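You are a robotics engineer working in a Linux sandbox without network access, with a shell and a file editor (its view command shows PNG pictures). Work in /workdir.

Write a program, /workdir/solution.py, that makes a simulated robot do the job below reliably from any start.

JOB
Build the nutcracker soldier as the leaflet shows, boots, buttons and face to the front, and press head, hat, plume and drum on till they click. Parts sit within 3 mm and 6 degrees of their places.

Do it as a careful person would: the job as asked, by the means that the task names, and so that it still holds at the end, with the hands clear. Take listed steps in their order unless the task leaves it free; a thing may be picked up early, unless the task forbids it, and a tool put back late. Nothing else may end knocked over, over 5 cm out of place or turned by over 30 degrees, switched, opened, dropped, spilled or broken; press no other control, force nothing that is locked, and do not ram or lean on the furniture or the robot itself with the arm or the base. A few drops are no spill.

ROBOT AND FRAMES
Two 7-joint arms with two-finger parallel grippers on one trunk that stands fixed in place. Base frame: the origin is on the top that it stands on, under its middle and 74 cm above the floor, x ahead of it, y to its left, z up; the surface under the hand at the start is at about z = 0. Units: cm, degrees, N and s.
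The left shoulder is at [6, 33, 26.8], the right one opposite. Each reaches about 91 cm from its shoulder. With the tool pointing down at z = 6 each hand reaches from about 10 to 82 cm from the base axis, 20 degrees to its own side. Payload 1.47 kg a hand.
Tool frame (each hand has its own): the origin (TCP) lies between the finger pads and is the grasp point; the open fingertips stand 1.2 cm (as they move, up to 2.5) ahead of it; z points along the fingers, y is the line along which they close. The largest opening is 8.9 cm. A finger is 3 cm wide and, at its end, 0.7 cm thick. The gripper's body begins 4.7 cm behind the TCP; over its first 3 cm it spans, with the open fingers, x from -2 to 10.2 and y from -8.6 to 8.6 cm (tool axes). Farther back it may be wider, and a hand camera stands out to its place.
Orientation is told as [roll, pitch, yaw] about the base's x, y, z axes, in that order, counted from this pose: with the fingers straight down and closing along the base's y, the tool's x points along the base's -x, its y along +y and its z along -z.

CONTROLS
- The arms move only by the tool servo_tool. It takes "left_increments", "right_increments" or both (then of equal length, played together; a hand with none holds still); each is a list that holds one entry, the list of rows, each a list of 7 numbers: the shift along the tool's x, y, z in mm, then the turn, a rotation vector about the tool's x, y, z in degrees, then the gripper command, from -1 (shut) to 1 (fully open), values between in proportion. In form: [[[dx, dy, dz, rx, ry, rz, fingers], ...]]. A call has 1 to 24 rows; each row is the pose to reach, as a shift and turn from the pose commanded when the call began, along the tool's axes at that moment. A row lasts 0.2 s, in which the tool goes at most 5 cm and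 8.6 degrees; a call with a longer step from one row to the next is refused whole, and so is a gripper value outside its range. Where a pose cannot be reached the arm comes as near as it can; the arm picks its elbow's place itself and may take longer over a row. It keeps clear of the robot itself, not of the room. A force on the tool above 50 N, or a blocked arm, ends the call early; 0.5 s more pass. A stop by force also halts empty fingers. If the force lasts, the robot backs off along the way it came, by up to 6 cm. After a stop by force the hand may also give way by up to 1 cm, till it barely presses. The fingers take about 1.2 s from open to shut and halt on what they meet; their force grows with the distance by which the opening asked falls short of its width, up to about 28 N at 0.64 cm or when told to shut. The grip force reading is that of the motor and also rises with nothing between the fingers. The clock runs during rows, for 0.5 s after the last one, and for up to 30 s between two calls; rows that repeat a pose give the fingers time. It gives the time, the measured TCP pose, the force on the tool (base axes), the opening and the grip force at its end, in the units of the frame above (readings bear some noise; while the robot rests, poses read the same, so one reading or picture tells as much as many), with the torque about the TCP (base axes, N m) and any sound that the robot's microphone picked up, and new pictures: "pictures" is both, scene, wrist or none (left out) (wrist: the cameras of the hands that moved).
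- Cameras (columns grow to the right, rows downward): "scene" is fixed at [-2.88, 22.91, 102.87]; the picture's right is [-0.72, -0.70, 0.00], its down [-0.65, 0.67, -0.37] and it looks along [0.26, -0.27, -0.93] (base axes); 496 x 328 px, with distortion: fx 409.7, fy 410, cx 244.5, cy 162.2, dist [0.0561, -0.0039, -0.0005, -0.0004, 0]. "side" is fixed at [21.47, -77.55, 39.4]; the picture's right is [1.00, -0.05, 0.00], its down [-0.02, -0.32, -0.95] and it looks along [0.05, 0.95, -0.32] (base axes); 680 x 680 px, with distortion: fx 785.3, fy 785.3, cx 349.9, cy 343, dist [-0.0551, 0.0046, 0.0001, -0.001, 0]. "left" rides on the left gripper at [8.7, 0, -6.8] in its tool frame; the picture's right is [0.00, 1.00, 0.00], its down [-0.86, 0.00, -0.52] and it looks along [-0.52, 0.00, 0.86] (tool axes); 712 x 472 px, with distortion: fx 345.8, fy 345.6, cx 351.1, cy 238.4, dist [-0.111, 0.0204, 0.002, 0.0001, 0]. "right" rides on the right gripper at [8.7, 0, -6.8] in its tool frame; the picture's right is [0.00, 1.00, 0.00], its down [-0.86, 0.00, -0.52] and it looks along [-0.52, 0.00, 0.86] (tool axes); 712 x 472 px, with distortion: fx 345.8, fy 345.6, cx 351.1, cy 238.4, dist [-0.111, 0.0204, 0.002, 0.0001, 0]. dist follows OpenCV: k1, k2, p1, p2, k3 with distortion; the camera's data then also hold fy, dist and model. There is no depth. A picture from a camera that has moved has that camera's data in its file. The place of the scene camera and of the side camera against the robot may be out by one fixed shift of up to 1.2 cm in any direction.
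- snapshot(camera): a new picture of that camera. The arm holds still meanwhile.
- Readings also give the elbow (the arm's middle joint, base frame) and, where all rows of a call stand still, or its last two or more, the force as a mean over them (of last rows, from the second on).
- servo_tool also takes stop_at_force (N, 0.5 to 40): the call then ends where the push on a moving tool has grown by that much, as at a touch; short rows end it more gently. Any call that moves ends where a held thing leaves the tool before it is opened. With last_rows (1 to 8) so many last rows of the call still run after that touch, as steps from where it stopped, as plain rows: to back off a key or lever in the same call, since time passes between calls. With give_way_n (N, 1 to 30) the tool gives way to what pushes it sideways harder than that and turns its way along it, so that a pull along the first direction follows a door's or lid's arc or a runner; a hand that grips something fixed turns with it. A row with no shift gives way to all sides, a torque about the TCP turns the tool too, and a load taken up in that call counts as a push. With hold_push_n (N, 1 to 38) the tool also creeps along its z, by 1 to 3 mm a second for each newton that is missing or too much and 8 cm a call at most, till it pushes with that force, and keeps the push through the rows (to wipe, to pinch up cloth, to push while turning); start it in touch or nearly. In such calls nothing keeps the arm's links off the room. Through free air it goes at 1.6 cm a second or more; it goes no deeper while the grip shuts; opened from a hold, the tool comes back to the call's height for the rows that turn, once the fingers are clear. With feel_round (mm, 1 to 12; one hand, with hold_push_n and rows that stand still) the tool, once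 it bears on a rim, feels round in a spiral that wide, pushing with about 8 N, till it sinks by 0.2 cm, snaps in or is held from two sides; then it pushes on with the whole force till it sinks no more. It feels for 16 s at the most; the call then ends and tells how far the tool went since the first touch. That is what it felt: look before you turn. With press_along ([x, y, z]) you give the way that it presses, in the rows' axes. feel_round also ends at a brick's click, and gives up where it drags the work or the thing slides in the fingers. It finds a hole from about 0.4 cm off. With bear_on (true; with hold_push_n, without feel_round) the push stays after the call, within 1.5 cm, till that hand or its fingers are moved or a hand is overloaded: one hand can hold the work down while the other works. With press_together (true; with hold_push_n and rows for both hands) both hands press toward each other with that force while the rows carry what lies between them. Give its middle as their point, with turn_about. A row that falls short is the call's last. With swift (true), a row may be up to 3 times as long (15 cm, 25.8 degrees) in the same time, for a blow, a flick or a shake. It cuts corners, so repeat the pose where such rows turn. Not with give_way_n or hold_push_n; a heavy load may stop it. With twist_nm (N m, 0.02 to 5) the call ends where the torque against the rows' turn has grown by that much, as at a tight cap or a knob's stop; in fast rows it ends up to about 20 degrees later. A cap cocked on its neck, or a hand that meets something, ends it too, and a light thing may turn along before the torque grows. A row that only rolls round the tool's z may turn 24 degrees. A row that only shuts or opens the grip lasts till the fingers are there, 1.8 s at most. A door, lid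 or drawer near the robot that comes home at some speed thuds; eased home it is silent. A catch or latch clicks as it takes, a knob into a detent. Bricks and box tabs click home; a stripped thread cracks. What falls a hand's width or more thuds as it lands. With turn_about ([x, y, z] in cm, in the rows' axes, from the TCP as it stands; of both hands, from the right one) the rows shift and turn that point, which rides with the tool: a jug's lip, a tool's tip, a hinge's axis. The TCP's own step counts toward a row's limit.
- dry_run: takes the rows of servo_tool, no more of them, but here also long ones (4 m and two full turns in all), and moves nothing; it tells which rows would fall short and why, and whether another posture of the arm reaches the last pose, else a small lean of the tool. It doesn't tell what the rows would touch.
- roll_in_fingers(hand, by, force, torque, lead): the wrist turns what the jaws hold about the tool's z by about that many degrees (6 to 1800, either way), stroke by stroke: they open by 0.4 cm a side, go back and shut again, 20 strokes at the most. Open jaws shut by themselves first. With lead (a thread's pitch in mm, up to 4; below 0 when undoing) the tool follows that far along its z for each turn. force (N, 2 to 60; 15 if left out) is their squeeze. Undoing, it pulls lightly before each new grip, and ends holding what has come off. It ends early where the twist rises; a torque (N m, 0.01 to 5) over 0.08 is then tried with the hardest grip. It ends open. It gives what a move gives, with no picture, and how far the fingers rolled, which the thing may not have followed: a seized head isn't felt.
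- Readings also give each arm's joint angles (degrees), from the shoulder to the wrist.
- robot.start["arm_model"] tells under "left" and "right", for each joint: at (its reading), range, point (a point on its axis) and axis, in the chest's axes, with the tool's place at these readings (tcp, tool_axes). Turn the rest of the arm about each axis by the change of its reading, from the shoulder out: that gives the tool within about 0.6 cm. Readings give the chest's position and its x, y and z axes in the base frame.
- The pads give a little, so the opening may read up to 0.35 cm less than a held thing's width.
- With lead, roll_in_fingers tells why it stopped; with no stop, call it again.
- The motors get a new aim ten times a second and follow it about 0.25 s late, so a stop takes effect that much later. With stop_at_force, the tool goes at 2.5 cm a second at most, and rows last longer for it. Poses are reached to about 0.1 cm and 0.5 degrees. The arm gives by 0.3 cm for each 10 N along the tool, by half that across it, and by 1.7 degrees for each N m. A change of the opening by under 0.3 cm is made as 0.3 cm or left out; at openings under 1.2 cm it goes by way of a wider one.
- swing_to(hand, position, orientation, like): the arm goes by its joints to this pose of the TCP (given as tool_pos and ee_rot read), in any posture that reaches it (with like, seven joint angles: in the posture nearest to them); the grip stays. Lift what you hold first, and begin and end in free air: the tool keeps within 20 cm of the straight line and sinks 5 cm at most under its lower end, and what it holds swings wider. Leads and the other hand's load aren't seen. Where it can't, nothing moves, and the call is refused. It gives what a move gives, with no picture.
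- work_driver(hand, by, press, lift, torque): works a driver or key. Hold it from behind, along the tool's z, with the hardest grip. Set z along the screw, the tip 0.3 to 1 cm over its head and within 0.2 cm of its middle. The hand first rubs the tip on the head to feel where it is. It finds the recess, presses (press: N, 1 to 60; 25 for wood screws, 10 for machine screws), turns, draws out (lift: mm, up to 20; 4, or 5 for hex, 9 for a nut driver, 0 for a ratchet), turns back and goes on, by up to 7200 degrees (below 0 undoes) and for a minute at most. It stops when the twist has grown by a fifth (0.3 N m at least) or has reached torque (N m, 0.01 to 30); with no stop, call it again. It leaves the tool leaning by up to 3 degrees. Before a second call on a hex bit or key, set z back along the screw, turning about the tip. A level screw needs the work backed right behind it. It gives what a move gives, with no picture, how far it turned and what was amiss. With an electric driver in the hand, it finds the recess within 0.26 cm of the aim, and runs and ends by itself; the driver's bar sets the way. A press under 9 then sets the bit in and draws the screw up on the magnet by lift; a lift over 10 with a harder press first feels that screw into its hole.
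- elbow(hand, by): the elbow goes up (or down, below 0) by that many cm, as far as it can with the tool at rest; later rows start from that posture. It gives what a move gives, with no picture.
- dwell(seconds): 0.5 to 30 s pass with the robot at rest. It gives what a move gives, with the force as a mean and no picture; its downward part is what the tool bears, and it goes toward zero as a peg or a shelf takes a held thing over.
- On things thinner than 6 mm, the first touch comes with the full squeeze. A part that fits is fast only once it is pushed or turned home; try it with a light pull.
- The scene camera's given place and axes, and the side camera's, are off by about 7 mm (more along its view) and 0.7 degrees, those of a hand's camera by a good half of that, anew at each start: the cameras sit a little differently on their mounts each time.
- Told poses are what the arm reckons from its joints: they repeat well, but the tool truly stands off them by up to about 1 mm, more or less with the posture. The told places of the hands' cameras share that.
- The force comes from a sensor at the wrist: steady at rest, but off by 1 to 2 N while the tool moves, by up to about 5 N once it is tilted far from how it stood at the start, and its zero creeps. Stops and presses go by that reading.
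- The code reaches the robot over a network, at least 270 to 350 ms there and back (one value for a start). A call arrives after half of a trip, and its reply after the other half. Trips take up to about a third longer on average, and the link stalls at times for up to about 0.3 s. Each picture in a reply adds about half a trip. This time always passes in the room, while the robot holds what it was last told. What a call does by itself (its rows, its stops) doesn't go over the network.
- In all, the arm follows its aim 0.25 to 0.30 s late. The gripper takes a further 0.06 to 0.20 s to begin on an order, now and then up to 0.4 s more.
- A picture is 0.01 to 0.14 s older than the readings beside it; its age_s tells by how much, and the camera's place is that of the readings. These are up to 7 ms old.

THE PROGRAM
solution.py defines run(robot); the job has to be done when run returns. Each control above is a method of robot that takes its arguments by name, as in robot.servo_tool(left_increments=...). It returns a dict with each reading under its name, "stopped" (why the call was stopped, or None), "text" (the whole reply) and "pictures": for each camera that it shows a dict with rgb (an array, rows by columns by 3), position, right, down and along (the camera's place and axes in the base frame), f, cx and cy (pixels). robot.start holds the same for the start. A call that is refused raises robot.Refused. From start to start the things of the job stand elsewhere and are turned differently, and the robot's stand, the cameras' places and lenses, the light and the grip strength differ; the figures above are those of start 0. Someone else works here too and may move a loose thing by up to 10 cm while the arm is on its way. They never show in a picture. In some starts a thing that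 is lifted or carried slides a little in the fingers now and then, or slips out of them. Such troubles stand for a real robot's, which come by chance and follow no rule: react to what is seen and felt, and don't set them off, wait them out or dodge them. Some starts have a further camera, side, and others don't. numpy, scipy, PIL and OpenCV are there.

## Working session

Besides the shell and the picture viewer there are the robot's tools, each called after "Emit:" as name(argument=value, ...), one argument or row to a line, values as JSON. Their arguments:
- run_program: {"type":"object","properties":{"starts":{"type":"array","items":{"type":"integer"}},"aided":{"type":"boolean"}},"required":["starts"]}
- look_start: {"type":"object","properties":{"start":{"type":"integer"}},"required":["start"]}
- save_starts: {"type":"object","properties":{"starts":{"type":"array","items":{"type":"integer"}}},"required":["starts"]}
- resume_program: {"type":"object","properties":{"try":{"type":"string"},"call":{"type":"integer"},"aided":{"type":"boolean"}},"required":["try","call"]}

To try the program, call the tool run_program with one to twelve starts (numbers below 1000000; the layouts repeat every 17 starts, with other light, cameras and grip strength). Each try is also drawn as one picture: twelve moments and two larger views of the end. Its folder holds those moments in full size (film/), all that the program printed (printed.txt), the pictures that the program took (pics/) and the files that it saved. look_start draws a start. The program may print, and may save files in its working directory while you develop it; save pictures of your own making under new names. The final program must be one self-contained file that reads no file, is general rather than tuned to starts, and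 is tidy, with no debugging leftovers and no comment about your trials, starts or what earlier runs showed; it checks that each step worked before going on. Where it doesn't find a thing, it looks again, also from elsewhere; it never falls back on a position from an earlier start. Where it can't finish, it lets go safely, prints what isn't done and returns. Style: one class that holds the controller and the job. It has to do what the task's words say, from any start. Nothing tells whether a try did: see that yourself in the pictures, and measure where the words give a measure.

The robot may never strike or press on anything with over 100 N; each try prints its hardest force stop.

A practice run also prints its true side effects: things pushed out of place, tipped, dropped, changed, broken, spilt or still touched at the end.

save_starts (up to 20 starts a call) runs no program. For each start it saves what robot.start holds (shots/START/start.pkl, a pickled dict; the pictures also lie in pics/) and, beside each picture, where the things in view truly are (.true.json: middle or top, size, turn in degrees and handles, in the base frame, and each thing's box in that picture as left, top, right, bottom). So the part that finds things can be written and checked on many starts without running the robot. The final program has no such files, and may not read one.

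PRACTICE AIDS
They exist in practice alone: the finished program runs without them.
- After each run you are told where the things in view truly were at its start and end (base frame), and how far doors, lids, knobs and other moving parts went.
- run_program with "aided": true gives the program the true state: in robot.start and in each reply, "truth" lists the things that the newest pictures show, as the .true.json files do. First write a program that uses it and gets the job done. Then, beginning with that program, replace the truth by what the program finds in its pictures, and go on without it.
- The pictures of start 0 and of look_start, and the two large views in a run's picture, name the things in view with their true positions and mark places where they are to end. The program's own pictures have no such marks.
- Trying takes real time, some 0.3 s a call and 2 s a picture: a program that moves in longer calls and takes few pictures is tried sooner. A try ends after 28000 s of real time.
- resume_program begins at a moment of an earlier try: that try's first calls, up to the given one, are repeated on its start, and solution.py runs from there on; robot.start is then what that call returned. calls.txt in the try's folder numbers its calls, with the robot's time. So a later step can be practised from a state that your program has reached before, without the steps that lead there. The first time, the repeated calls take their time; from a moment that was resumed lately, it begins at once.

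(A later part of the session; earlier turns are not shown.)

```bash
cd /workdir/dev; cat p0b_shapes.py; cat p1_class.py
```

```text
# --------------------------------------------------------------------------- the things

def rounded(radius, z, bend):
    """The profile of a rounded end at z; the bend is below 0 at a lower end."""
    return [(radius - abs(bend) * (1 - np.cos(angle)), z - bend * (1 - np.sin(angle)))
            for angle in np.radians([0, 30, 60, 90])]


def peg(root, end, radius=0.4, chamfer=0.1, at=np.eye(4)):
    profile = [(radius, root), (radius, end - np.sign(end - root) * chamfer), (radius - chamfer, end)]
    return lathe(profile, SKIN, at, sides=16)


def bore(x, y, z, radius):
    return rod(z - 0.1, z + 0.003, radius, HOLE, shift(x, y), sides=16)


def dot(radius, degrees, z, size, paint):
    """A round mark on a cylinder, so many degrees from its front."""
    ring = np.arange(12) * np.pi / 6
    angles = np.radians(degrees) + size * np.cos(ring) / radius
    return solid(np.column_stack([radius * np.sin(angles), -radius * np.cos(angles),
                                  z + size * np.sin(ring)]), paint)


def bound(z0, z1, radius, at=np.eye(4)):
    return rod(z0, z1, radius, at=at, sides=16)


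def shape(solids, bounds, key, balls=(), grain=0.45, **traits):
    """A kind of thing.

    solids: how it looks. bounds: the room it takes. key: a paint and the height on its axis
    where that paint stands out. balls: (x, y, z, radius) that cover it while it is carried.
    Its surface is sampled about a grain apart.
    """
    random = np.random.default_rng(0)
    surface = []
    for one in solids:
        areas = np.linalg.norm(np.cross(*(one.triangles[:, 1:] - one.triangles[:, :1]).swapaxes(0, 1)), axis=1) / 2
        face = np.searchsorted(np.cumsum(areas), np.arange(grain ** 2 / 2, areas.sum(), grain ** 2))
        points = np.einsum("ni,nij->nj", random.dirichlet([1, 1, 1], len(face)), one.triangles[face])
        bare = distance_to(solids, points + 0.03 * one.normals[face]) > 0.028
        surface.append(np.column_stack([points, one.normals[face], np.full(len(face), one.paint)])[bare])
    surface = np.vstack(surface)
    corners = np.vstack([one.points for one in solids])
    traits = {"turns_freely": False, "tilts": None, "width": 0.0, **traits}
    return Record(solids=solids, bounds=bounds, key=key, balls=np.array(balls), grain=grain,
                  points=surface[:, :3], normals=surface[:, 3:6], paints=surface[:, 6].astype(int),
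                  corners=corners[ConvexHull(corners).vertices], height=corners[:, 2].max(), **traits)


def column(z0, z1, radius):
    count = 1 + int(np.ceil((z1 - z0) / radius))
    return [(0, 0, z, 1.1 * radius) for z in np.linspace(z0, z1, count)]


def drum_balls(z0, z1, radius):
    return [((radius - 0.7) * np.cos(angle), (radius - 0.7) * np.sin(angle), z, 0.85)
            for angle in np.arange(12) * np.pi / 6 for z in np.linspace(z0 + 0.7, z1 - 0.7, 3)]


PLINTH_TOP, RACK_TOP = 1.8, 2.4
ARM_PEG = shift(z=6.0) @ turn(Y, -90)
BOARD = shift(0, -9.65, 0) @ turn(X, -30)

# tilts: the range in which a thing may lie. width and shaft: the diameter and the stretch of
# the axis where it can be gripped. holds: the heights at which the pads are tried.
SHAPES = {
    "leaflet": shape(
        [block((-21, 21), (0, 0.3), (0, 30.5), BUSY, BOARD)],
        [block((-21.5, 21.5), (-0.3, 3), (0, 31), at=BOARD), block((-21, 21), (0, 12), (0, 16)),
         block((-90, 90), (12, 30), (0, 120))], (BUSY, 0.0), grain=2.5),
    "tin": shape([rod(0, 11.8, 5.4, BUSY)], [bound(0, 12.3, 6.0)], (BUSY, 10.0), grain=1.3, turns_freely=True),
    "glass": shape([rod(4, 16, 1.6, BRUSHES)], [bound(0, 15.5, 4.6), bound(14, 25, 6.0)], (BRUSHES, 10.0),
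                   grain=1.0, turns_freely=True),
    "rack": shape(
        [block((-6, 6), (-10, 10), (0, RACK_TOP), WOOD)]
        + [bore(x, y, RACK_TOP, radius) for x in (-3, 3) for y, radius in ((-7, 0.43), (0, 0.9))],
        [block((-6, 6), (-10, 10), (0, RACK_TOP))], (WOOD, RACK_TOP), grain=0.9),
    "plinth": shape(
        [block((-7, 7), (-5.2, 5.2), (0, PLINTH_TOP), GREEN), block((-6.6, 6.6), (-5.22, -5.1), (0.65, 1.1), GOLD),
         peg(PLINTH_TOP, 3.1, at=shift(4.3, -2.8)), bore(1.25, 0.8, PLINTH_TOP, 0.43),
         bore(-1.25, 0.8, PLINTH_TOP, 0.43), bore(-5.6, -1.2, PLINTH_TOP, 0.33)],
        [block((-7, 7), (-5.2, 5.2), (0, PLINTH_TOP)), bound(PLINTH_TOP, 3.1, 0.4, shift(4.3, -2.8))],
        (GREEN, PLINTH_TOP), grain=0.5),
    "leg": shape(
        [peg(1.3, 0), peg(8.3, 9.6), rod(1.3, 1.4, 1.05, WHITE), rod(1.31, 4.5, 1.06, BLACK),
         rod(4.5, 4.8, 1.08, GOLD), rod(4.8, 8.3, 1.05, WHITE),
         block((-0.9, 0.9), (-2.05, -0.2), (1.35, 2.33), BLACK, rounding=0.38)],
        [bound(0, 9.6, 0.4), bound(1.3, 8.3, 1.05), block((-0.9, 0.9), (-2.1, 0), (1.3, 2.4))],
        (BLACK, 3.0), column(2.2, 7.4, 1.05) + column(0.45, 1.2, 0.4) + column(8.4, 9.15, 0.4)
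        + [(x, -1.5, 1.9, 0.6) for x in (-0.4, 0.4)],
        grain=0.4, tilts=(50, 130), width=2.1, shaft=(2.8, 8.3), holds=(6.9, 5.9)),
    "coat": shape(
        [lathe([(2.6, 0)] + rounded(2.6, 6.4, 0.3), RED), rod(0.01, 0.33, 2.63, GOLD), rod(1.2, 2.1, 2.62, BLACK),
         peg(6.4, 7.7), block((-0.57, 0.57), (-2.67, -2.3), (1.1, 2.2), GOLD)]
        + [dot(2.63, side * angle, z, size, paint) for side in (-1, 1) for angle, z, size, paint in
           ((90, 5.1, 0.43, HOLE), (31.5, 5.15, 0.25, GOLD), (27.2, 4.07, 0.25, GOLD), (22.7, 3.0, 0.25, GOLD))]
        + [rod(z - 0.08, z + 0.08, 2.625, GOLD, arc=(-22, 22)) for z in (3.0, 4.07, 5.15)],
        [bound(0, 6.4, 2.6), bound(6.4, 7.7, 0.4)], (RED, 4.0), drum_balls(0, 6.4, 2.6) + column(6.6, 7.3, 0.4),
        grain=0.4, tilts=(88, 92), width=5.2, shaft=(2.3, 6.1), holds=(4.2, 3.4)),
    "arm": shape(
        [lathe(rounded(0.76, 0, -0.43) + [(0.76, 1.4)], WHITE), rod(1.4, 2.1, 0.85, GOLD), rod(2.1, 6.88, 0.82, RED),
         lathe([(0.84, 6.88)] + rounded(0.84, 7.4, 0.22), GOLD), peg(0.6, 2.46, chamfer=0.17, at=ARM_PEG)],
        [bound(0, 7.4, 0.83), bound(0, 2.46, 0.4, ARM_PEG)], (RED, 4.5),
        column(0.8, 6.6, 0.82) + [(x, 0, 6, 0.45) for x in (-1.3, -2.05)],
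        grain=0.3, tilts=(85, 105), width=1.65, shaft=(2.2, 7.2), holds=(5.6, 4.8)),
    "head": shape(
        [rod(0, 3.8, 2.1, SKIN), rod(0.32, 3.7, 2.19, WHITE, arc=(70, 290)), peg(3.8, 5.1),
         block((-0.3, 0.3), (-2.64, -1.7), (1.7, 2.8), SKIN, rounding=0.2),
         block((-0.85, 0.85), (-2.44, -1.5), (0, 0.8), WHITE, rounding=0.18),
         rod(0.86, 1.28, 2.12, WHITE, arc=(-19, 19)), rod(1.35, 1.65, 2.12, BLACK, arc=(-22, 22))]
        + [dot(2.12, side * 23.3, 2.72, 0.23, BLUE) for side in (-1, 1)],
        [bound(0, 3.8, 2.15), bound(3.8, 5.1, 0.4), block((-0.3, 0.3), (-2.66, -1.7), (1.7, 2.8)),
         block((-0.85, 0.85), (-2.44, -1.5), (0, 0.8))], (SKIN, 2.0),
        drum_balls(0, 3.8, 2.2) + column(4.0, 4.7, 0.4) + [(0, -2.2, 2.25, 0.6)],
        grain=0.35, tilts=(86, 94), width=4.3, shaft=(0.3, 3.7), holds=(1.9, 2.5)),
    "hat": shape(
        [lathe([(2.29, 0)] + rounded(2.28, 3.8, 0.18), BLACK), rod(0.01, 0.73, 2.31, GOLD),
         rod(3.1, 3.45, 2.31, GOLD), bore(0, 0, 3.8, 0.38)],
        [bound(0, 3.8, 2.3)], (BLACK, 2.0), drum_balls(0, 3.8, 2.3),
        tilts=(88, 92), turns_freely=True, width=4.6, shaft=(0.2, 3.6), holds=(1.8, 2.4)),
    "drum": shape(
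        [rod(0, 2.4, 1.8, BLUE), rod(0.01, 0.35, 1.84, GOLD), rod(2.4, 2.75, 1.84, GOLD),
         rod(2.4, 2.77, 1.77, WHITE)],
        [bound(0, 2.8, 1.82)], (BLUE, 1.4), drum_balls(0, 2.8, 1.82),
        grain=0.4, tilts=(88, 92), turns_freely=True, width=3.65, shaft=(0.1, 2.7), holds=(1.5, 2.0)),
    "plume": shape(
        [peg(1.2, 0, 0.3, 0.08), rod(1.2, 1.46, 0.7, GOLD, sides=16),
         lathe([(0.69, 1.46), (0.71, 2.45), (0.56, 3.2), (0.08, 3.86)], WHITE, sides=16)],
        [bound(0, 1.2, 0.3), bound(1.2, 3.86, 0.7)], (WHITE, 2.5), column(0.35, 1.0, 0.3) + column(1.9, 3.1, 0.7),
        grain=0.2, tilts=(70, 110), turns_freely=True, width=1.4, shaft=(1.2, 3.4), holds=(2.45, 2.75)),
    "staff": shape(
        [rod(0, 13.4, 0.3, GOLD, sides=16), lathe([(0.68, 13.4), (0.7, 14.8), (0.18, 15.6)], GOLD, sides=16)],
        [bound(0, 13.4, 0.3), bound(13.4, 15.6, 0.7)], (GOLD, 9.0), column(0.35, 13.0, 0.32) + column(14, 14.9, 0.7),
        grain=0.3, tilts=(86, 90), turns_freely=True, width=0.6, shaft=(3.0, 13.0), holds=(10.0, 8.5, 7.0)),
}
MARKS = shape(SHAPES["plinth"].solids[1:], [], None, grain=0.15)

# In the order in which they are looked for, with the regions of those that are only in the way.
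THINGS = ("leaflet", "rack", "plinth", "tin", "glass", "staff", "plume", "coat", "hat", "drum", "head",
          "one leg", "other leg", "one arm", "other arm")
REGIONS = {"leaflet": ((42, 74), (-14, 26)), "tin": ((18, 54), (-54, -26)), "glass": ((18, 56), (42, 74))}
PARTS_REGION = ((-12, 64), (-44, 62))


# ---------------------------------------------------------------------------- pictures

# How far (cm and degrees) a camera may be off in one picture, and on its mount.
ARM_SLACK = np.array([0.025] * 3 + [0.035] * 3)
MOUNT_SLACK = np.array([0.4] * 6)
GRID_STEP = 1 / 190
GRID = np.stack(np.meshgrid(np.arange(-215, 216), np.arange(-135, 136)), -1) * GRID_STEP


def to_pixels(view, spots):
    """Pixels for spots, which are (x / z, y / z) in the camera's axes."""
    k1, k2, p1, p2, k3 = view.distortion
    x, y = spots[..., 0], spots[..., 1]
    r = x * x + y * y
    scale = 1 + r * (k1 + r * (k2 + r * k3))
    bent = np.stack([x * scale + 2 * p1 * x * y + p2 * (r + 2 * x * x),
                     y * scale + 2 * p2 * x * y + p1 * (r + 2 * y * y)], -1)
    return (bent * view.focal + view.middle).astype(np.float32)


def in_picture(view, spots, border):
    pixels = to_pixels(view, spots)
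    return ((pixels > border) & (pixels < np.array(view.rgb.shape[1::-1]) - 1 - border)
            & (np.abs(spots) < 1.25)).all(-1)


def tones(rgb):
    logs = np.log(np.maximum(rgb, 0).astype(np.float32) + 10)
    return np.stack([logs.mean(-1), logs[..., 0] - logs[..., 1], logs[..., 2] - logs[..., 1]], -1)


def paint_costs(tone):
    """How unlikely tones (..., 3) are for each paint up to ANY, along a new first axis."""
    costs = []
    for light, red, blue, *spreads in COLOURS.tolist():
        along = unit([red, blue]).tolist()
        d_red, d_blue = tone[..., 1] - red, tone[..., 2] - blue
        offsets = tone[..., 0] - light, d_red * along[0] + d_blue * along[1], d_blue * along[0] - d_red * along[1]
        square = sum((offset / spread) ** 2 for offset, spread in zip(offsets, spreads))
        costs.append(np.minimum(3.5 * np.log1p(square / 4) + float(np.log(np.prod(spreads))), 0))
    costs.append(np.minimum.reduce([costs[paint] for paint in (TABLE, BLACK, WHITE, WOOD, SKIN)]))
    costs.append(np.minimum.reduce(costs))
    return np.array(costs, np.float32)


def rate_colours(view):
    """Fills in the cost of each paint over the grid, against the table as this picture shows it."""
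    pixels = to_pixels(view, GRID)
    tone = tones(cv2.remap(cv2.GaussianBlur(view.rgb, (0, 0), 0.7), pixels, None, cv2.INTER_LINEAR))
    bare = (view.behind == TABLE) & (view.depth > 0)
    bare = bare if bare.sum() > 2000 else view.depth > 20
    hue = np.median(tone[bare], axis=0)[1:]
    view.table = np.median(tone[bare & (np.abs(tone[..., 1:] - hue).sum(-1) < 0.12)], axis=0)
    costs = paint_costs(tone - view.table)
    slope = ndimage.gaussian_filter(ndimage.gaussian_gradient_magnitude(tone[..., 0], 1.0), 1.5)
    busy = np.maximum(np.log(slope / 0.018 + 1e-3), costs[TABLE] - np.minimum(costs[WHITE], -3))
    brushes = ndimage.minimum_filter(np.minimum(costs[RED], costs[BLUE]), 7)
    view.costs = np.concatenate([costs, [costs[TABLE] - np.clip(busy, -1.5, 1.5), brushes]]).astype(np.float16)


def grid_cells(camera, points):
    """The grid cell in which each point appears (0 if in none), and its depth."""
    seen = transform(inverse(camera).astype(np.float32), points)
    depth = np.maximum(seen[..., 2], 1)
    rows, columns = GRID.shape[:2]
    column_ = (seen[..., 0] / (depth * GRID_STEP) + columns / 2).astype(int)
    row = (seen[..., 1] / (depth * GRID_STEP) + rows / 2).astype(int)
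    inside = (column_ > 0) & (column_ < columns) & (row > 0) & (row < rows) & (depth > 3)
    return np.where(inside, row * columns + column_, 0), depth


def gain_at(view, paints, cells, depth):
    """How much better the paints explain these cells than what is known to be there."""
    costs = view.costs.reshape(len(view.costs), -1)
    gain = costs[view.behind.ravel()[cells], cells].astype(np.float32) - costs[paints, cells]
    free = view.depth.ravel()[cells] > depth - 0.4
    return np.clip(gain, -3, 3) * free, free


def model_edges(solids, scene, view, camera):
    """The edges that these solids should show in the view, with the paints on either side."""
    pixel = 1 / view.focal[0]
    eye = camera[:3, 3]
    spacing = 4 * pixel * np.linalg.norm(transform(solids[0].pose, solids[0].centre) - eye)
    points, along = map(np.vstack, zip(*[outline(one, eye, spacing) for one in solids]))
    seen = transform(inverse(camera), points)
    spots = seen[:, :2] / np.maximum(seen[:, 2:], 0.1)
    keep = (seen[:, 2] > 3) & in_picture(view, spots, 6)
    points, seen, spots, along = points[keep], seen[keep], spots[keep], along[keep] @ camera[:3, :3]
    across = unit(along[:, :2] - spots * along[:, 2:])[:, ::-1] * [1, -1]
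    probes = spots + pixel * np.array([-1.8, -0.4, 0, 0.4, 1.8])[:, None, None] * across
    depth, paint, normal = (found.reshape(5, len(spots), *found.shape[1:])
                            for found in cast(scene, camera, probes.reshape(-1, 2)))
    contrast = ((paint[1] != paint[3]) | (angle_between(normal[1], normal[3]) > 60)
                | (np.abs(depth[1] - depth[3]) > 1))
    keep = (depth[2] > seen[:, 2] - 0.12) & (paint[0] == paint[1]) & (paint[3] == paint[4]) & contrast
    return Record(points=points[keep], spots=spots[keep], across=across[keep], paints=paint[::4, keep])


def match_edges(view, edges, reach):
    """Finds each edge in the picture within so many pixels: sets its 'found' and its 'weight'."""
    pixel, count = 1 / view.focal[0], len(edges.spots)
    offsets = np.arange(-reach - 3, reach + 3.1, 0.5)
    probes = edges.spots[:, None] + pixel * offsets[:, None] * edges.across[:, None]
    aside = 1.2 * pixel * edges.across[:, None, ::-1] * [-1, 1]
    profile = np.mean([cv2.remap(view.rgb, to_pixels(view, probes + side * aside), None, cv2.INTER_CUBIC,
                                 borderMode=cv2.BORDER_REPLICATE) for side in (-1, 0, 1)], axis=0)
    slope = 2 * np.linalg.norm(ndimage.gaussian_filter1d(profile, 1.6, axis=1, order=1), axis=2)
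    strength = slope / (profile.mean(2) + 30)
    costs, each = paint_costs(tones(profile) - view.table), np.arange(count)
    doubt = 0
    for paints, step in zip(np.minimum(edges.paints, ANY), (4, -4)):
        excess = np.roll(costs[paints, each] - costs[ANY], step, axis=1)
        doubt += np.minimum(excess, np.where(np.isin(paints, (TABLE, ROOM)), 2.0, 4.0)[:, None])
    peaks = (slope >= np.roll(slope, 1, 1)) & (slope > np.roll(slope, -1, 1)) & (np.abs(offsets) <= reach)
    merit = peaks * np.minimum(strength, 0.1) * np.exp(-(offsets / reach) ** 2 - 0.4 * doubt)
    best = merit.argmax(1).clip(1, len(offsets) - 2)
    before, here, after = (slope[each, best + step] for step in (-1, 0, 1))
    offset = offsets[best] + 0.25 * (before - after) / np.minimum(before - 2 * here + after, -1e-6)
    edges.found = edges.spots + pixel * offset.clip(-reach, reach)[:, None] * edges.across
    edges.weight = (np.clip((strength[each, best] - 0.015) / 0.04, 0, 1) * (merit[each, best] > 0)
                    / (1 + (doubt[each, best] / 4) ** 2))


def twist(six):
    """A pose from a shift and a rotation vector."""
    return shift(*six[:3]) @ turn(six[3:], 1.0)


def untwist(pose):
    return np.concatenate([pose[:3, 3], rotation_vector(pose)])


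def spins(axis, degrees):
    poses = np.tile(np.eye(4), (len(degrees), 1, 1))
    poses[:, :3, :3] = Rotation.from_rotvec(np.outer(degrees, axis), degrees=True).as_matrix()
    return poses


def resting(shape_, rests):
    """Poses on the table for rests (n, 5): x and y of the key, heading, tilt and spin."""
    poses = spins(Z, rests[:, 2]) @ spins(X, rests[:, 3]) @ spins(Z, rests[:, 4])
    poses[:, :2, 3] = rests[:, :2] - shape_.key[1] * poses[:, :2, 2]
    poses[:, 2, 3] = -(poses[:, 2, :3] @ shape_.corners.T).min(1)
    return poses


class Builder:
    """The controller of both arms, and the job."""

    def __init__(self, robot):
        self.robot = robot
        self.state = robot.start
        self.arms = {hand: self.read_arm(hand) for hand in HANDS}
        self.asked = {hand: FULL_OPENING for hand in HANDS}
        self.mount = {hand: CAMERA_MOUNT for hand in HANDS}
        self.random = np.random.default_rng(0)
        self.things = {name: Record(name=name, shape=SHAPES[name.split()[-1]], pose=None, hand=None, grip=None,
                                    built=False) for name in THINGS}
```

```bash
cd /workdir/dev; cat p3_vision.py; cat tv.py
```

```text
    # -------------------------------------------------------------------------- seeing

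    def view_from(self, hand, picture):
        """A picture of this hand's camera, with what of the robot is in its way."""
        robot = STAND + [one for each in HANDS for one in placed(hand_solids(self.opening(each)), self.tool(each))]
        for each in HANDS:
            for centre in self.arm_balls(each, self.joints(each)[None])[0]:
                robot += placed([LINK], shift(*centre))
        return Record(hand=hand, tool=self.tool(hand), rgb=picture["rgb"], robot=robot, off=np.eye(4),
                      focal=np.array([picture["f"], picture.get("fy", picture["f"])]),
                      middle=np.array([picture["cx"], picture["cy"]]),
                      distortion=picture.get("dist", [0.0] * 5), costs=None)

    def camera(self, view):
        return view.tool @ self.mount[view.hand] @ view.off

    def scene(self, skip=()):
        return [one for thing in self.things.values() if thing.pose is not None and thing.name not in skip
                and thing.name != "glass" for one in placed(thing.shape.solids, thing.pose)]

    def backdrop(self, views, skip=()):
        """Works out what each view would show without the skipped things."""
        for view in views:
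            view.depth = np.where(in_picture(view, GRID, 1), np.inf, 0).astype(np.float32)
            view.depth[0, 0], view.behind = 0, np.full(GRID.shape[:2], ANY, np.uint8)
            self.cover(view, view.robot + self.scene(skip))
            if view.costs is None:
                rate_colours(view)

    def cover(self, view, solids):
        depth, paint, _ = cast(solids, self.camera(view), GRID.reshape(-1, 2))
        nearer = (depth < view.depth.ravel()).reshape(view.depth.shape)
        view.depth[nearer], view.behind[nearer] = depth[nearer.ravel()], np.minimum(paint, ANY)[nearer.ravel()]

    def likeness(self, shape_, poses, views, thinning=1):
        """For each pose, how well the shape explains the views, and how much of it they show."""
        points = transform(poses, shape_.points[::thinning]).astype(np.float32)
        normals = (shape_.normals[::thinning] @ np.swapaxes(poses[:, :3, :3], 1, 2)).astype(np.float32)
        total, shown = np.zeros((2, len(poses)))
        for view in views:
            camera = self.camera(view)
            cells, depth = grid_cells(camera, points)
            gain, free = gain_at(view, shape_.paints[::thinning], cells, depth)
            facing = np.einsum("nmi,nmi->nm", normals, camera[:3, 3].astype(np.float32) - points)
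            area = np.maximum(facing, 0) / depth ** 3 * (thinning * (shape_.grain / GRID_STEP) ** 2)
            total += (gain * area).sum(1)
            shown += (free * area).sum(1)
        return total, shown

    def key_spots(self, paint, height, views, region, count):
        """The places of a region ((x0, x1), (y0, y1)) where a paint stands out most at this height."""
        places = np.stack(np.meshgrid(*(np.arange(*span, 0.5) for span in region), [height]), -1)[:, :, 0]
        total = np.zeros(places.shape[:2])
        for view in views:
            total += np.maximum(gain_at(view, paint, *grid_cells(self.camera(view), places))[0], -0.7)
        total = ndimage.gaussian_filter(total, 1.5)
        peaks = total == ndimage.maximum_filter(total, 5)
        return places[peaks][np.argsort(-total[peaks])[:count], :2]

    def refine_rests(self, shape_, rests, spread, views, tilts):
        """Improves rests by random search; gives the best one's likeness and pose."""
        spread = np.array(spread, float)
        for keep, scale, thinning in ((12, 1, 4), (10, 0.7, 3), (6, 0.5, 2), (4, 0.3, 2), (3, 0.2, 1), (2, 0.1, 1)):
            rests = rests[np.argsort(-self.likeness(shape_, resting(shape_, rests), views, thinning)[0])[:keep]]
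            rests = rests[:, None] + scale * spread * np.insert(self.random.normal(size=(len(rests), 24, 5)), 0, 0, 1)
            rests[..., 3] = rests[..., 3].clip(*tilts)
            merit = self.likeness(shape_, resting(shape_, rests.reshape(-1, 5)), views, thinning)[0]
            rests = rests[np.arange(len(rests)), merit.reshape(len(rests), -1).argmax(1)]
        poses = resting(shape_, rests)
        merit = self.likeness(shape_, poses, views)[0]
        return merit.max(), poses[merit.argmax()]

    def search(self, thing, views, region):
        """The pose in a region that explains the views best, standing or lying."""
        shape_, found = thing.shape, []
        paint, height = shape_.key
        turns = [0] if shape_.turns_freely else np.arange(0, 360, 20)
        swivel = 0 if shape_.turns_freely else 15
        if thing.name == "leaflet":
            rests = np.array(list(product(np.arange(*region[0], 3), np.arange(*region[1], 4), (-98, -90, -82), [0], [0])))
            return self.refine_rests(shape_, rests, (1.5, 2.5, 4, 0, 0), views, (0, 0))[1]
        if thing.name not in ("staff", "plume"):
            spots = self.key_spots(paint, height, views, region, 6)
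            rests = np.array([(*spot, heading, 0, 0) for spot in spots for heading in turns])
            wide = max(0.5, np.ptp(shape_.corners[:, 0]) / 7)
            found.append(self.refine_rests(shape_, rests, (wide, wide, swivel, 0, 0), views, (0, 0)))
            if not shape_.turns_freely:
                poses = found[0][1] @ spins(Z, np.arange(0, 360, 4))
                merit = self.likeness(shape_, poses, views)[0]
                found[0] = merit.max(), poses[merit.argmax()]
        if shape_.tilts:
            spots = self.key_spots(paint, max(shape_.width / 2, 1.0), views, region, 5)
            rests = np.array([(*spot, heading, 90, spin) for spot in spots
                              for heading in range(0, 360, 20) for spin in turns[::5]])
            merit, pose = self.refine_rests(shape_, rests, (0.6, 0.6, 12, np.ptp(shape_.tilts) / 7, 3 * swivel),
                                            views, shape_.tilts)
            found.append((0.95 * merit, pose))
        for pose in self.rack_stands(thing):
            poses = pose @ spins(Z, turns)
            merit = self.likeness(shape_, poses, views)[0]
            found.append((2 * merit.max() if thing.name in ("staff", "plume") else merit.max(), poses[merit.argmax()]))
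        return max(found, key=lambda pair: pair[0])[1]

    def rack_stands(self, thing):
        """The poses in which the rack's holes hold this thing."""
        rack = self.things["rack"].pose
        holes = {"leg": (-7, RACK_TOP - 1.3), "arm": (0, 0.5), "staff": (7, 0.5), "plume": (7, RACK_TOP - 1.2)}
        if rack is None or thing.name.split()[-1] not in holes:
            return []
        y, z = holes[thing.name.split()[-1]]
        return [rack @ shift(x, y, z) for x in (-3, 3)]

    def fit(self, slacks, views, reaches=(5, 3, 2), calibrate=False):
        """Fits things to the edges in the views. Gives, for each, the share of its edges found.

        slacks: for each thing's name, how far it may be off along and about its own axes.
        Each camera may be slightly off too, and with calibrate so may the cameras' mounts.
        """
        things = [self.things[name] for name in slacks]
        middles = [shift(z=thing.shape.height / 2) for thing in things]
        count = len(things)
        frames = ([thing.pose @ middle for thing, middle in zip(things, middles)] + [view.off for view in views]
                  + [self.mount[hand] for hand in HANDS])
        priors = frames[:count] + [np.eye(4)] * len(views) + frames[-2:]
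        for reach in reaches:
            loose = 0.4 if calibrate and reach > 4 else 1.0
            stiffness = np.concatenate([*slacks.values(), *[loose * ARM_SLACK] * len(views),
                                        *[MOUNT_SLACK * (1 if calibrate else 1e-3)] * 2]) ** -2.0
            scene, matches = self.scene(), []
            for (v, view), (t, thing) in product(enumerate(views), enumerate(things)):
                edges = model_edges(placed(thing.shape.solids, thing.pose), scene + view.robot, view, self.camera(view))
                if len(edges.spots) >= 8:
                    match_edges(view, edges, reach)
                    edges.points = transform(inverse(frames[t]), edges.points)
                    matches.append((view, edges, (t, count + v, count + len(views) + HANDS.index(view.hand))))
            for width in np.maximum(reach / np.array([2.5, 4.0, 6.0]), 0.6):
                normal = np.diag(stiffness)
                pull = -stiffness * np.concatenate([untwist(inverse(a) @ b) for a, b in zip(priors, frames)])
                for view, edges, (t, v, m) in matches:
                    rates = self.edge_rates(view, edges, inverse(view.tool @ frames[m] @ frames[v]) @ frames[t])
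                    slots = np.add.outer(6 * np.array([t, v, m]), np.arange(6)).ravel()
                    weight = 2 * edges.weight / (1 + (edges.miss / width) ** 2) ** 1.5
                    normal[np.ix_(slots, slots)] += rates.T @ (weight[:, None] * rates)
                    pull[slots] += rates.T @ (weight * edges.miss)
                steps = np.linalg.solve(normal, pull).reshape(-1, 6)
                frames = [pose @ twist(step) for pose, step in zip(frames, steps)]
            for thing, pose, middle in zip(things, frames, middles):
                thing.pose = pose @ inverse(middle)
            for view, pose in zip(views, frames[count:]):
                view.off = pose
            self.mount.update(zip(HANDS, frames[-2:]) if calibrate else {})
        shares = {}
        for t, thing in enumerate(things):
            hits = [(np.abs(edges.miss) < 1) & (edges.weight > 0.2) for _, edges, slots in matches if slots[0] == t]
            shares[thing.name] = np.concatenate(hits).mean() if hits else 0.0
        return shares

    @staticmethod
    def edge_rates(view, edges, pose):
        """Sets the edges' misses in pixels; gives their rates for the thing, the view and the mount."""
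        seen = transform(pose, edges.points)
        spots = seen[:, :2] / seen[:, 2:]
        edges.miss = view.focal[0] * np.sum((edges.found - spots) * edges.across, 1)
        rate = view.focal[0] * np.column_stack([edges.across, -np.sum(edges.across * spots, 1)]) / seen[:, 2:]
        own = rate @ pose[:3, :3]
        camera = -np.hstack([rate, np.radians(np.cross(seen, rate))])
        return np.hstack([own, np.radians(np.cross(edges.points, own)), camera, camera])

    @staticmethod
    def resting_slack(thing):
        """How far a loose thing may be off: one that stands on the table only slides and turns."""
        if thing.pose[2, 2] > 0.999 and abs(thing.pose[2, 3]) < 0.1:
            return np.array([1.0, 1.0, 0.004, 0.04, 0.04, 15.0])
        return np.array([0.5, 0.5, 0.5, 4.0, 4.0, 15.0])

    def find_all(self, views):
        """Finds every thing in the survey views, and with that the true mounts of the cameras."""
        self.backdrop(views)
        for thing in self.things.values():
            thing.pose = self.search(thing, views, REGIONS.get(thing.name, PARTS_REGION))
            if thing.name == "plinth":
                slabs = {name: self.resting_slack(self.things[name]) for name in ("rack", "plinth")}
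                self.fit(slabs, views, (10, 7, 5, 3), calibrate=True)
                self.backdrop(views, skip=slabs)
                for name in slabs:
                    self.face_right_way(self.things[name], views)
                self.backdrop(views)
            elif thing.name != "glass":
                for view in views:
                    self.cover(view, placed(thing.shape.solids, thing.pose))
        slacks = {name: self.resting_slack(thing) for name, thing in self.things.items() if name not in REGIONS}
        return self.fit(slacks, views, (4, 3, 2), calibrate=True)

    def face_right_way(self, thing, views):
        """Tells a slab from the same turned by half a turn, by its holes and what stands in them."""
        poses = thing.pose @ spins(Z, [0, 180])
        if thing.name == "rack":
            merit = [self.likeness(SHAPES["staff"], pose @ [shift(x, 7, 0.5) for x in (-3, 3)], views)[0].max()
                     for pose in poses]
        else:
            merit = self.likeness(MARKS, poses, views)[0]
        thing.pose = poses[np.argmax(merit)]

from core import *
import pickle,sys,time,glob
from mont import mont,loadp
OFF=dict(leg=(0,-.5),arm=(-.81,0),head=(0,-.24))
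NAMES={'leaflet':'leaflet','plinth':'plinth','leg':'leg','coat':'coat','arm':'arm','head':'head','plume':'plume','soldier hat':'hat','staff':'staff','drum':'drum','rack':'rack','tin':'tin','glass':'glass'}
def kind_of(n): return next((k for w,k in NAMES.items() if w in n),None)
def centre(t):
    k=t.name.split()[-1]; return transform(t.pose,[*OFF.get(k,(0,0)),t.shape.height/2])
def compare(t,T):
    k=t.name.split()[-1]; c=centre(t); C=[q for q in T if kind_of(q['name'])==k]
    if not C: return None
    q=min(C,key=lambda q:np.linalg.norm(c[:2]-q['centre'][:2])); d=c-q['centre']
    if k in('leaflet','glass','tin'): d[2]=0
    dy=0 if t.shape.turns_freely else wrap(np.degrees(np.arctan2(t.pose[1,0],t.pose[0,0]))-q['yaw'])
    return d,dy,angle_between(t.pose[:3,2],Z)-q['tilt'],q
def overlay(b,v,names=None):
    im=v.rgb.copy(); sc=b.scene()+v.robot
    for t in b.things.values():
        if t.pose is None or names and t.name not in names: continue
        e=model_edges(placed(t.shape.solids,t.pose),sc,v,b.camera(v))
        for p in to_pixels(v,e.spots): cv2.circle(im,(int(p[0]*16),int(p[1]*16)),12,(0,255,255),-1,cv2.LINE_AA,4)
    return im
def load(name,tags=('survey',)):
    L=loadp(name); b=Builder(Record(start=L[0][1])); V=[]
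    for t,r in L:
        if t in tags:
            for h,p in r.get('pictures',{}).items(): b.state=r; V.append(b.view_from(h,p))
    return b,V
if __name__=='__main__':
  for s in sys.argv[1:]:
    n=f'006_start{s}'; b,V=load(n); M,T=pickle.load(open(f'/workdir/runs/{n}/mount.pkl','rb')); t0=time.time()
    q=b.find_all(V); out=[]
    for t in b.things.values():
        c=compare(t,T)
        if c is None: out.append('%s?%s'%(t.name,np.round(t.pose[:2,3]))); continue
        d,dy,dt,_=c; lim=1 if t.name in REGIONS else .2
        if np.linalg.norm(d)>lim or abs(dy)>5 or abs(dt)>4 or q.get(t.name,1)<.6: out.append('%s d=%s yaw %.0f tilt %.0f q %.2f'%(t.name,np.round(d,1),dy,dt,q.get(t.name,1)))
    e=[untwist(inverse(shift(-.08,0,-.04)@CAMERA_MOUNT@M[h])@b.mount[h]) for h in HANDS]
    print(s,'%.0fs'%(time.time()-t0),'mount %.2f %.2f'%(np.abs(e)[:,:3].max(),np.abs(e)[:,3:].max()),'minq %.2f'%min(q.values()),'; '.join(out),flush=True)
  mont([overlay(b,v) for v in V],4,scale=.68)
```

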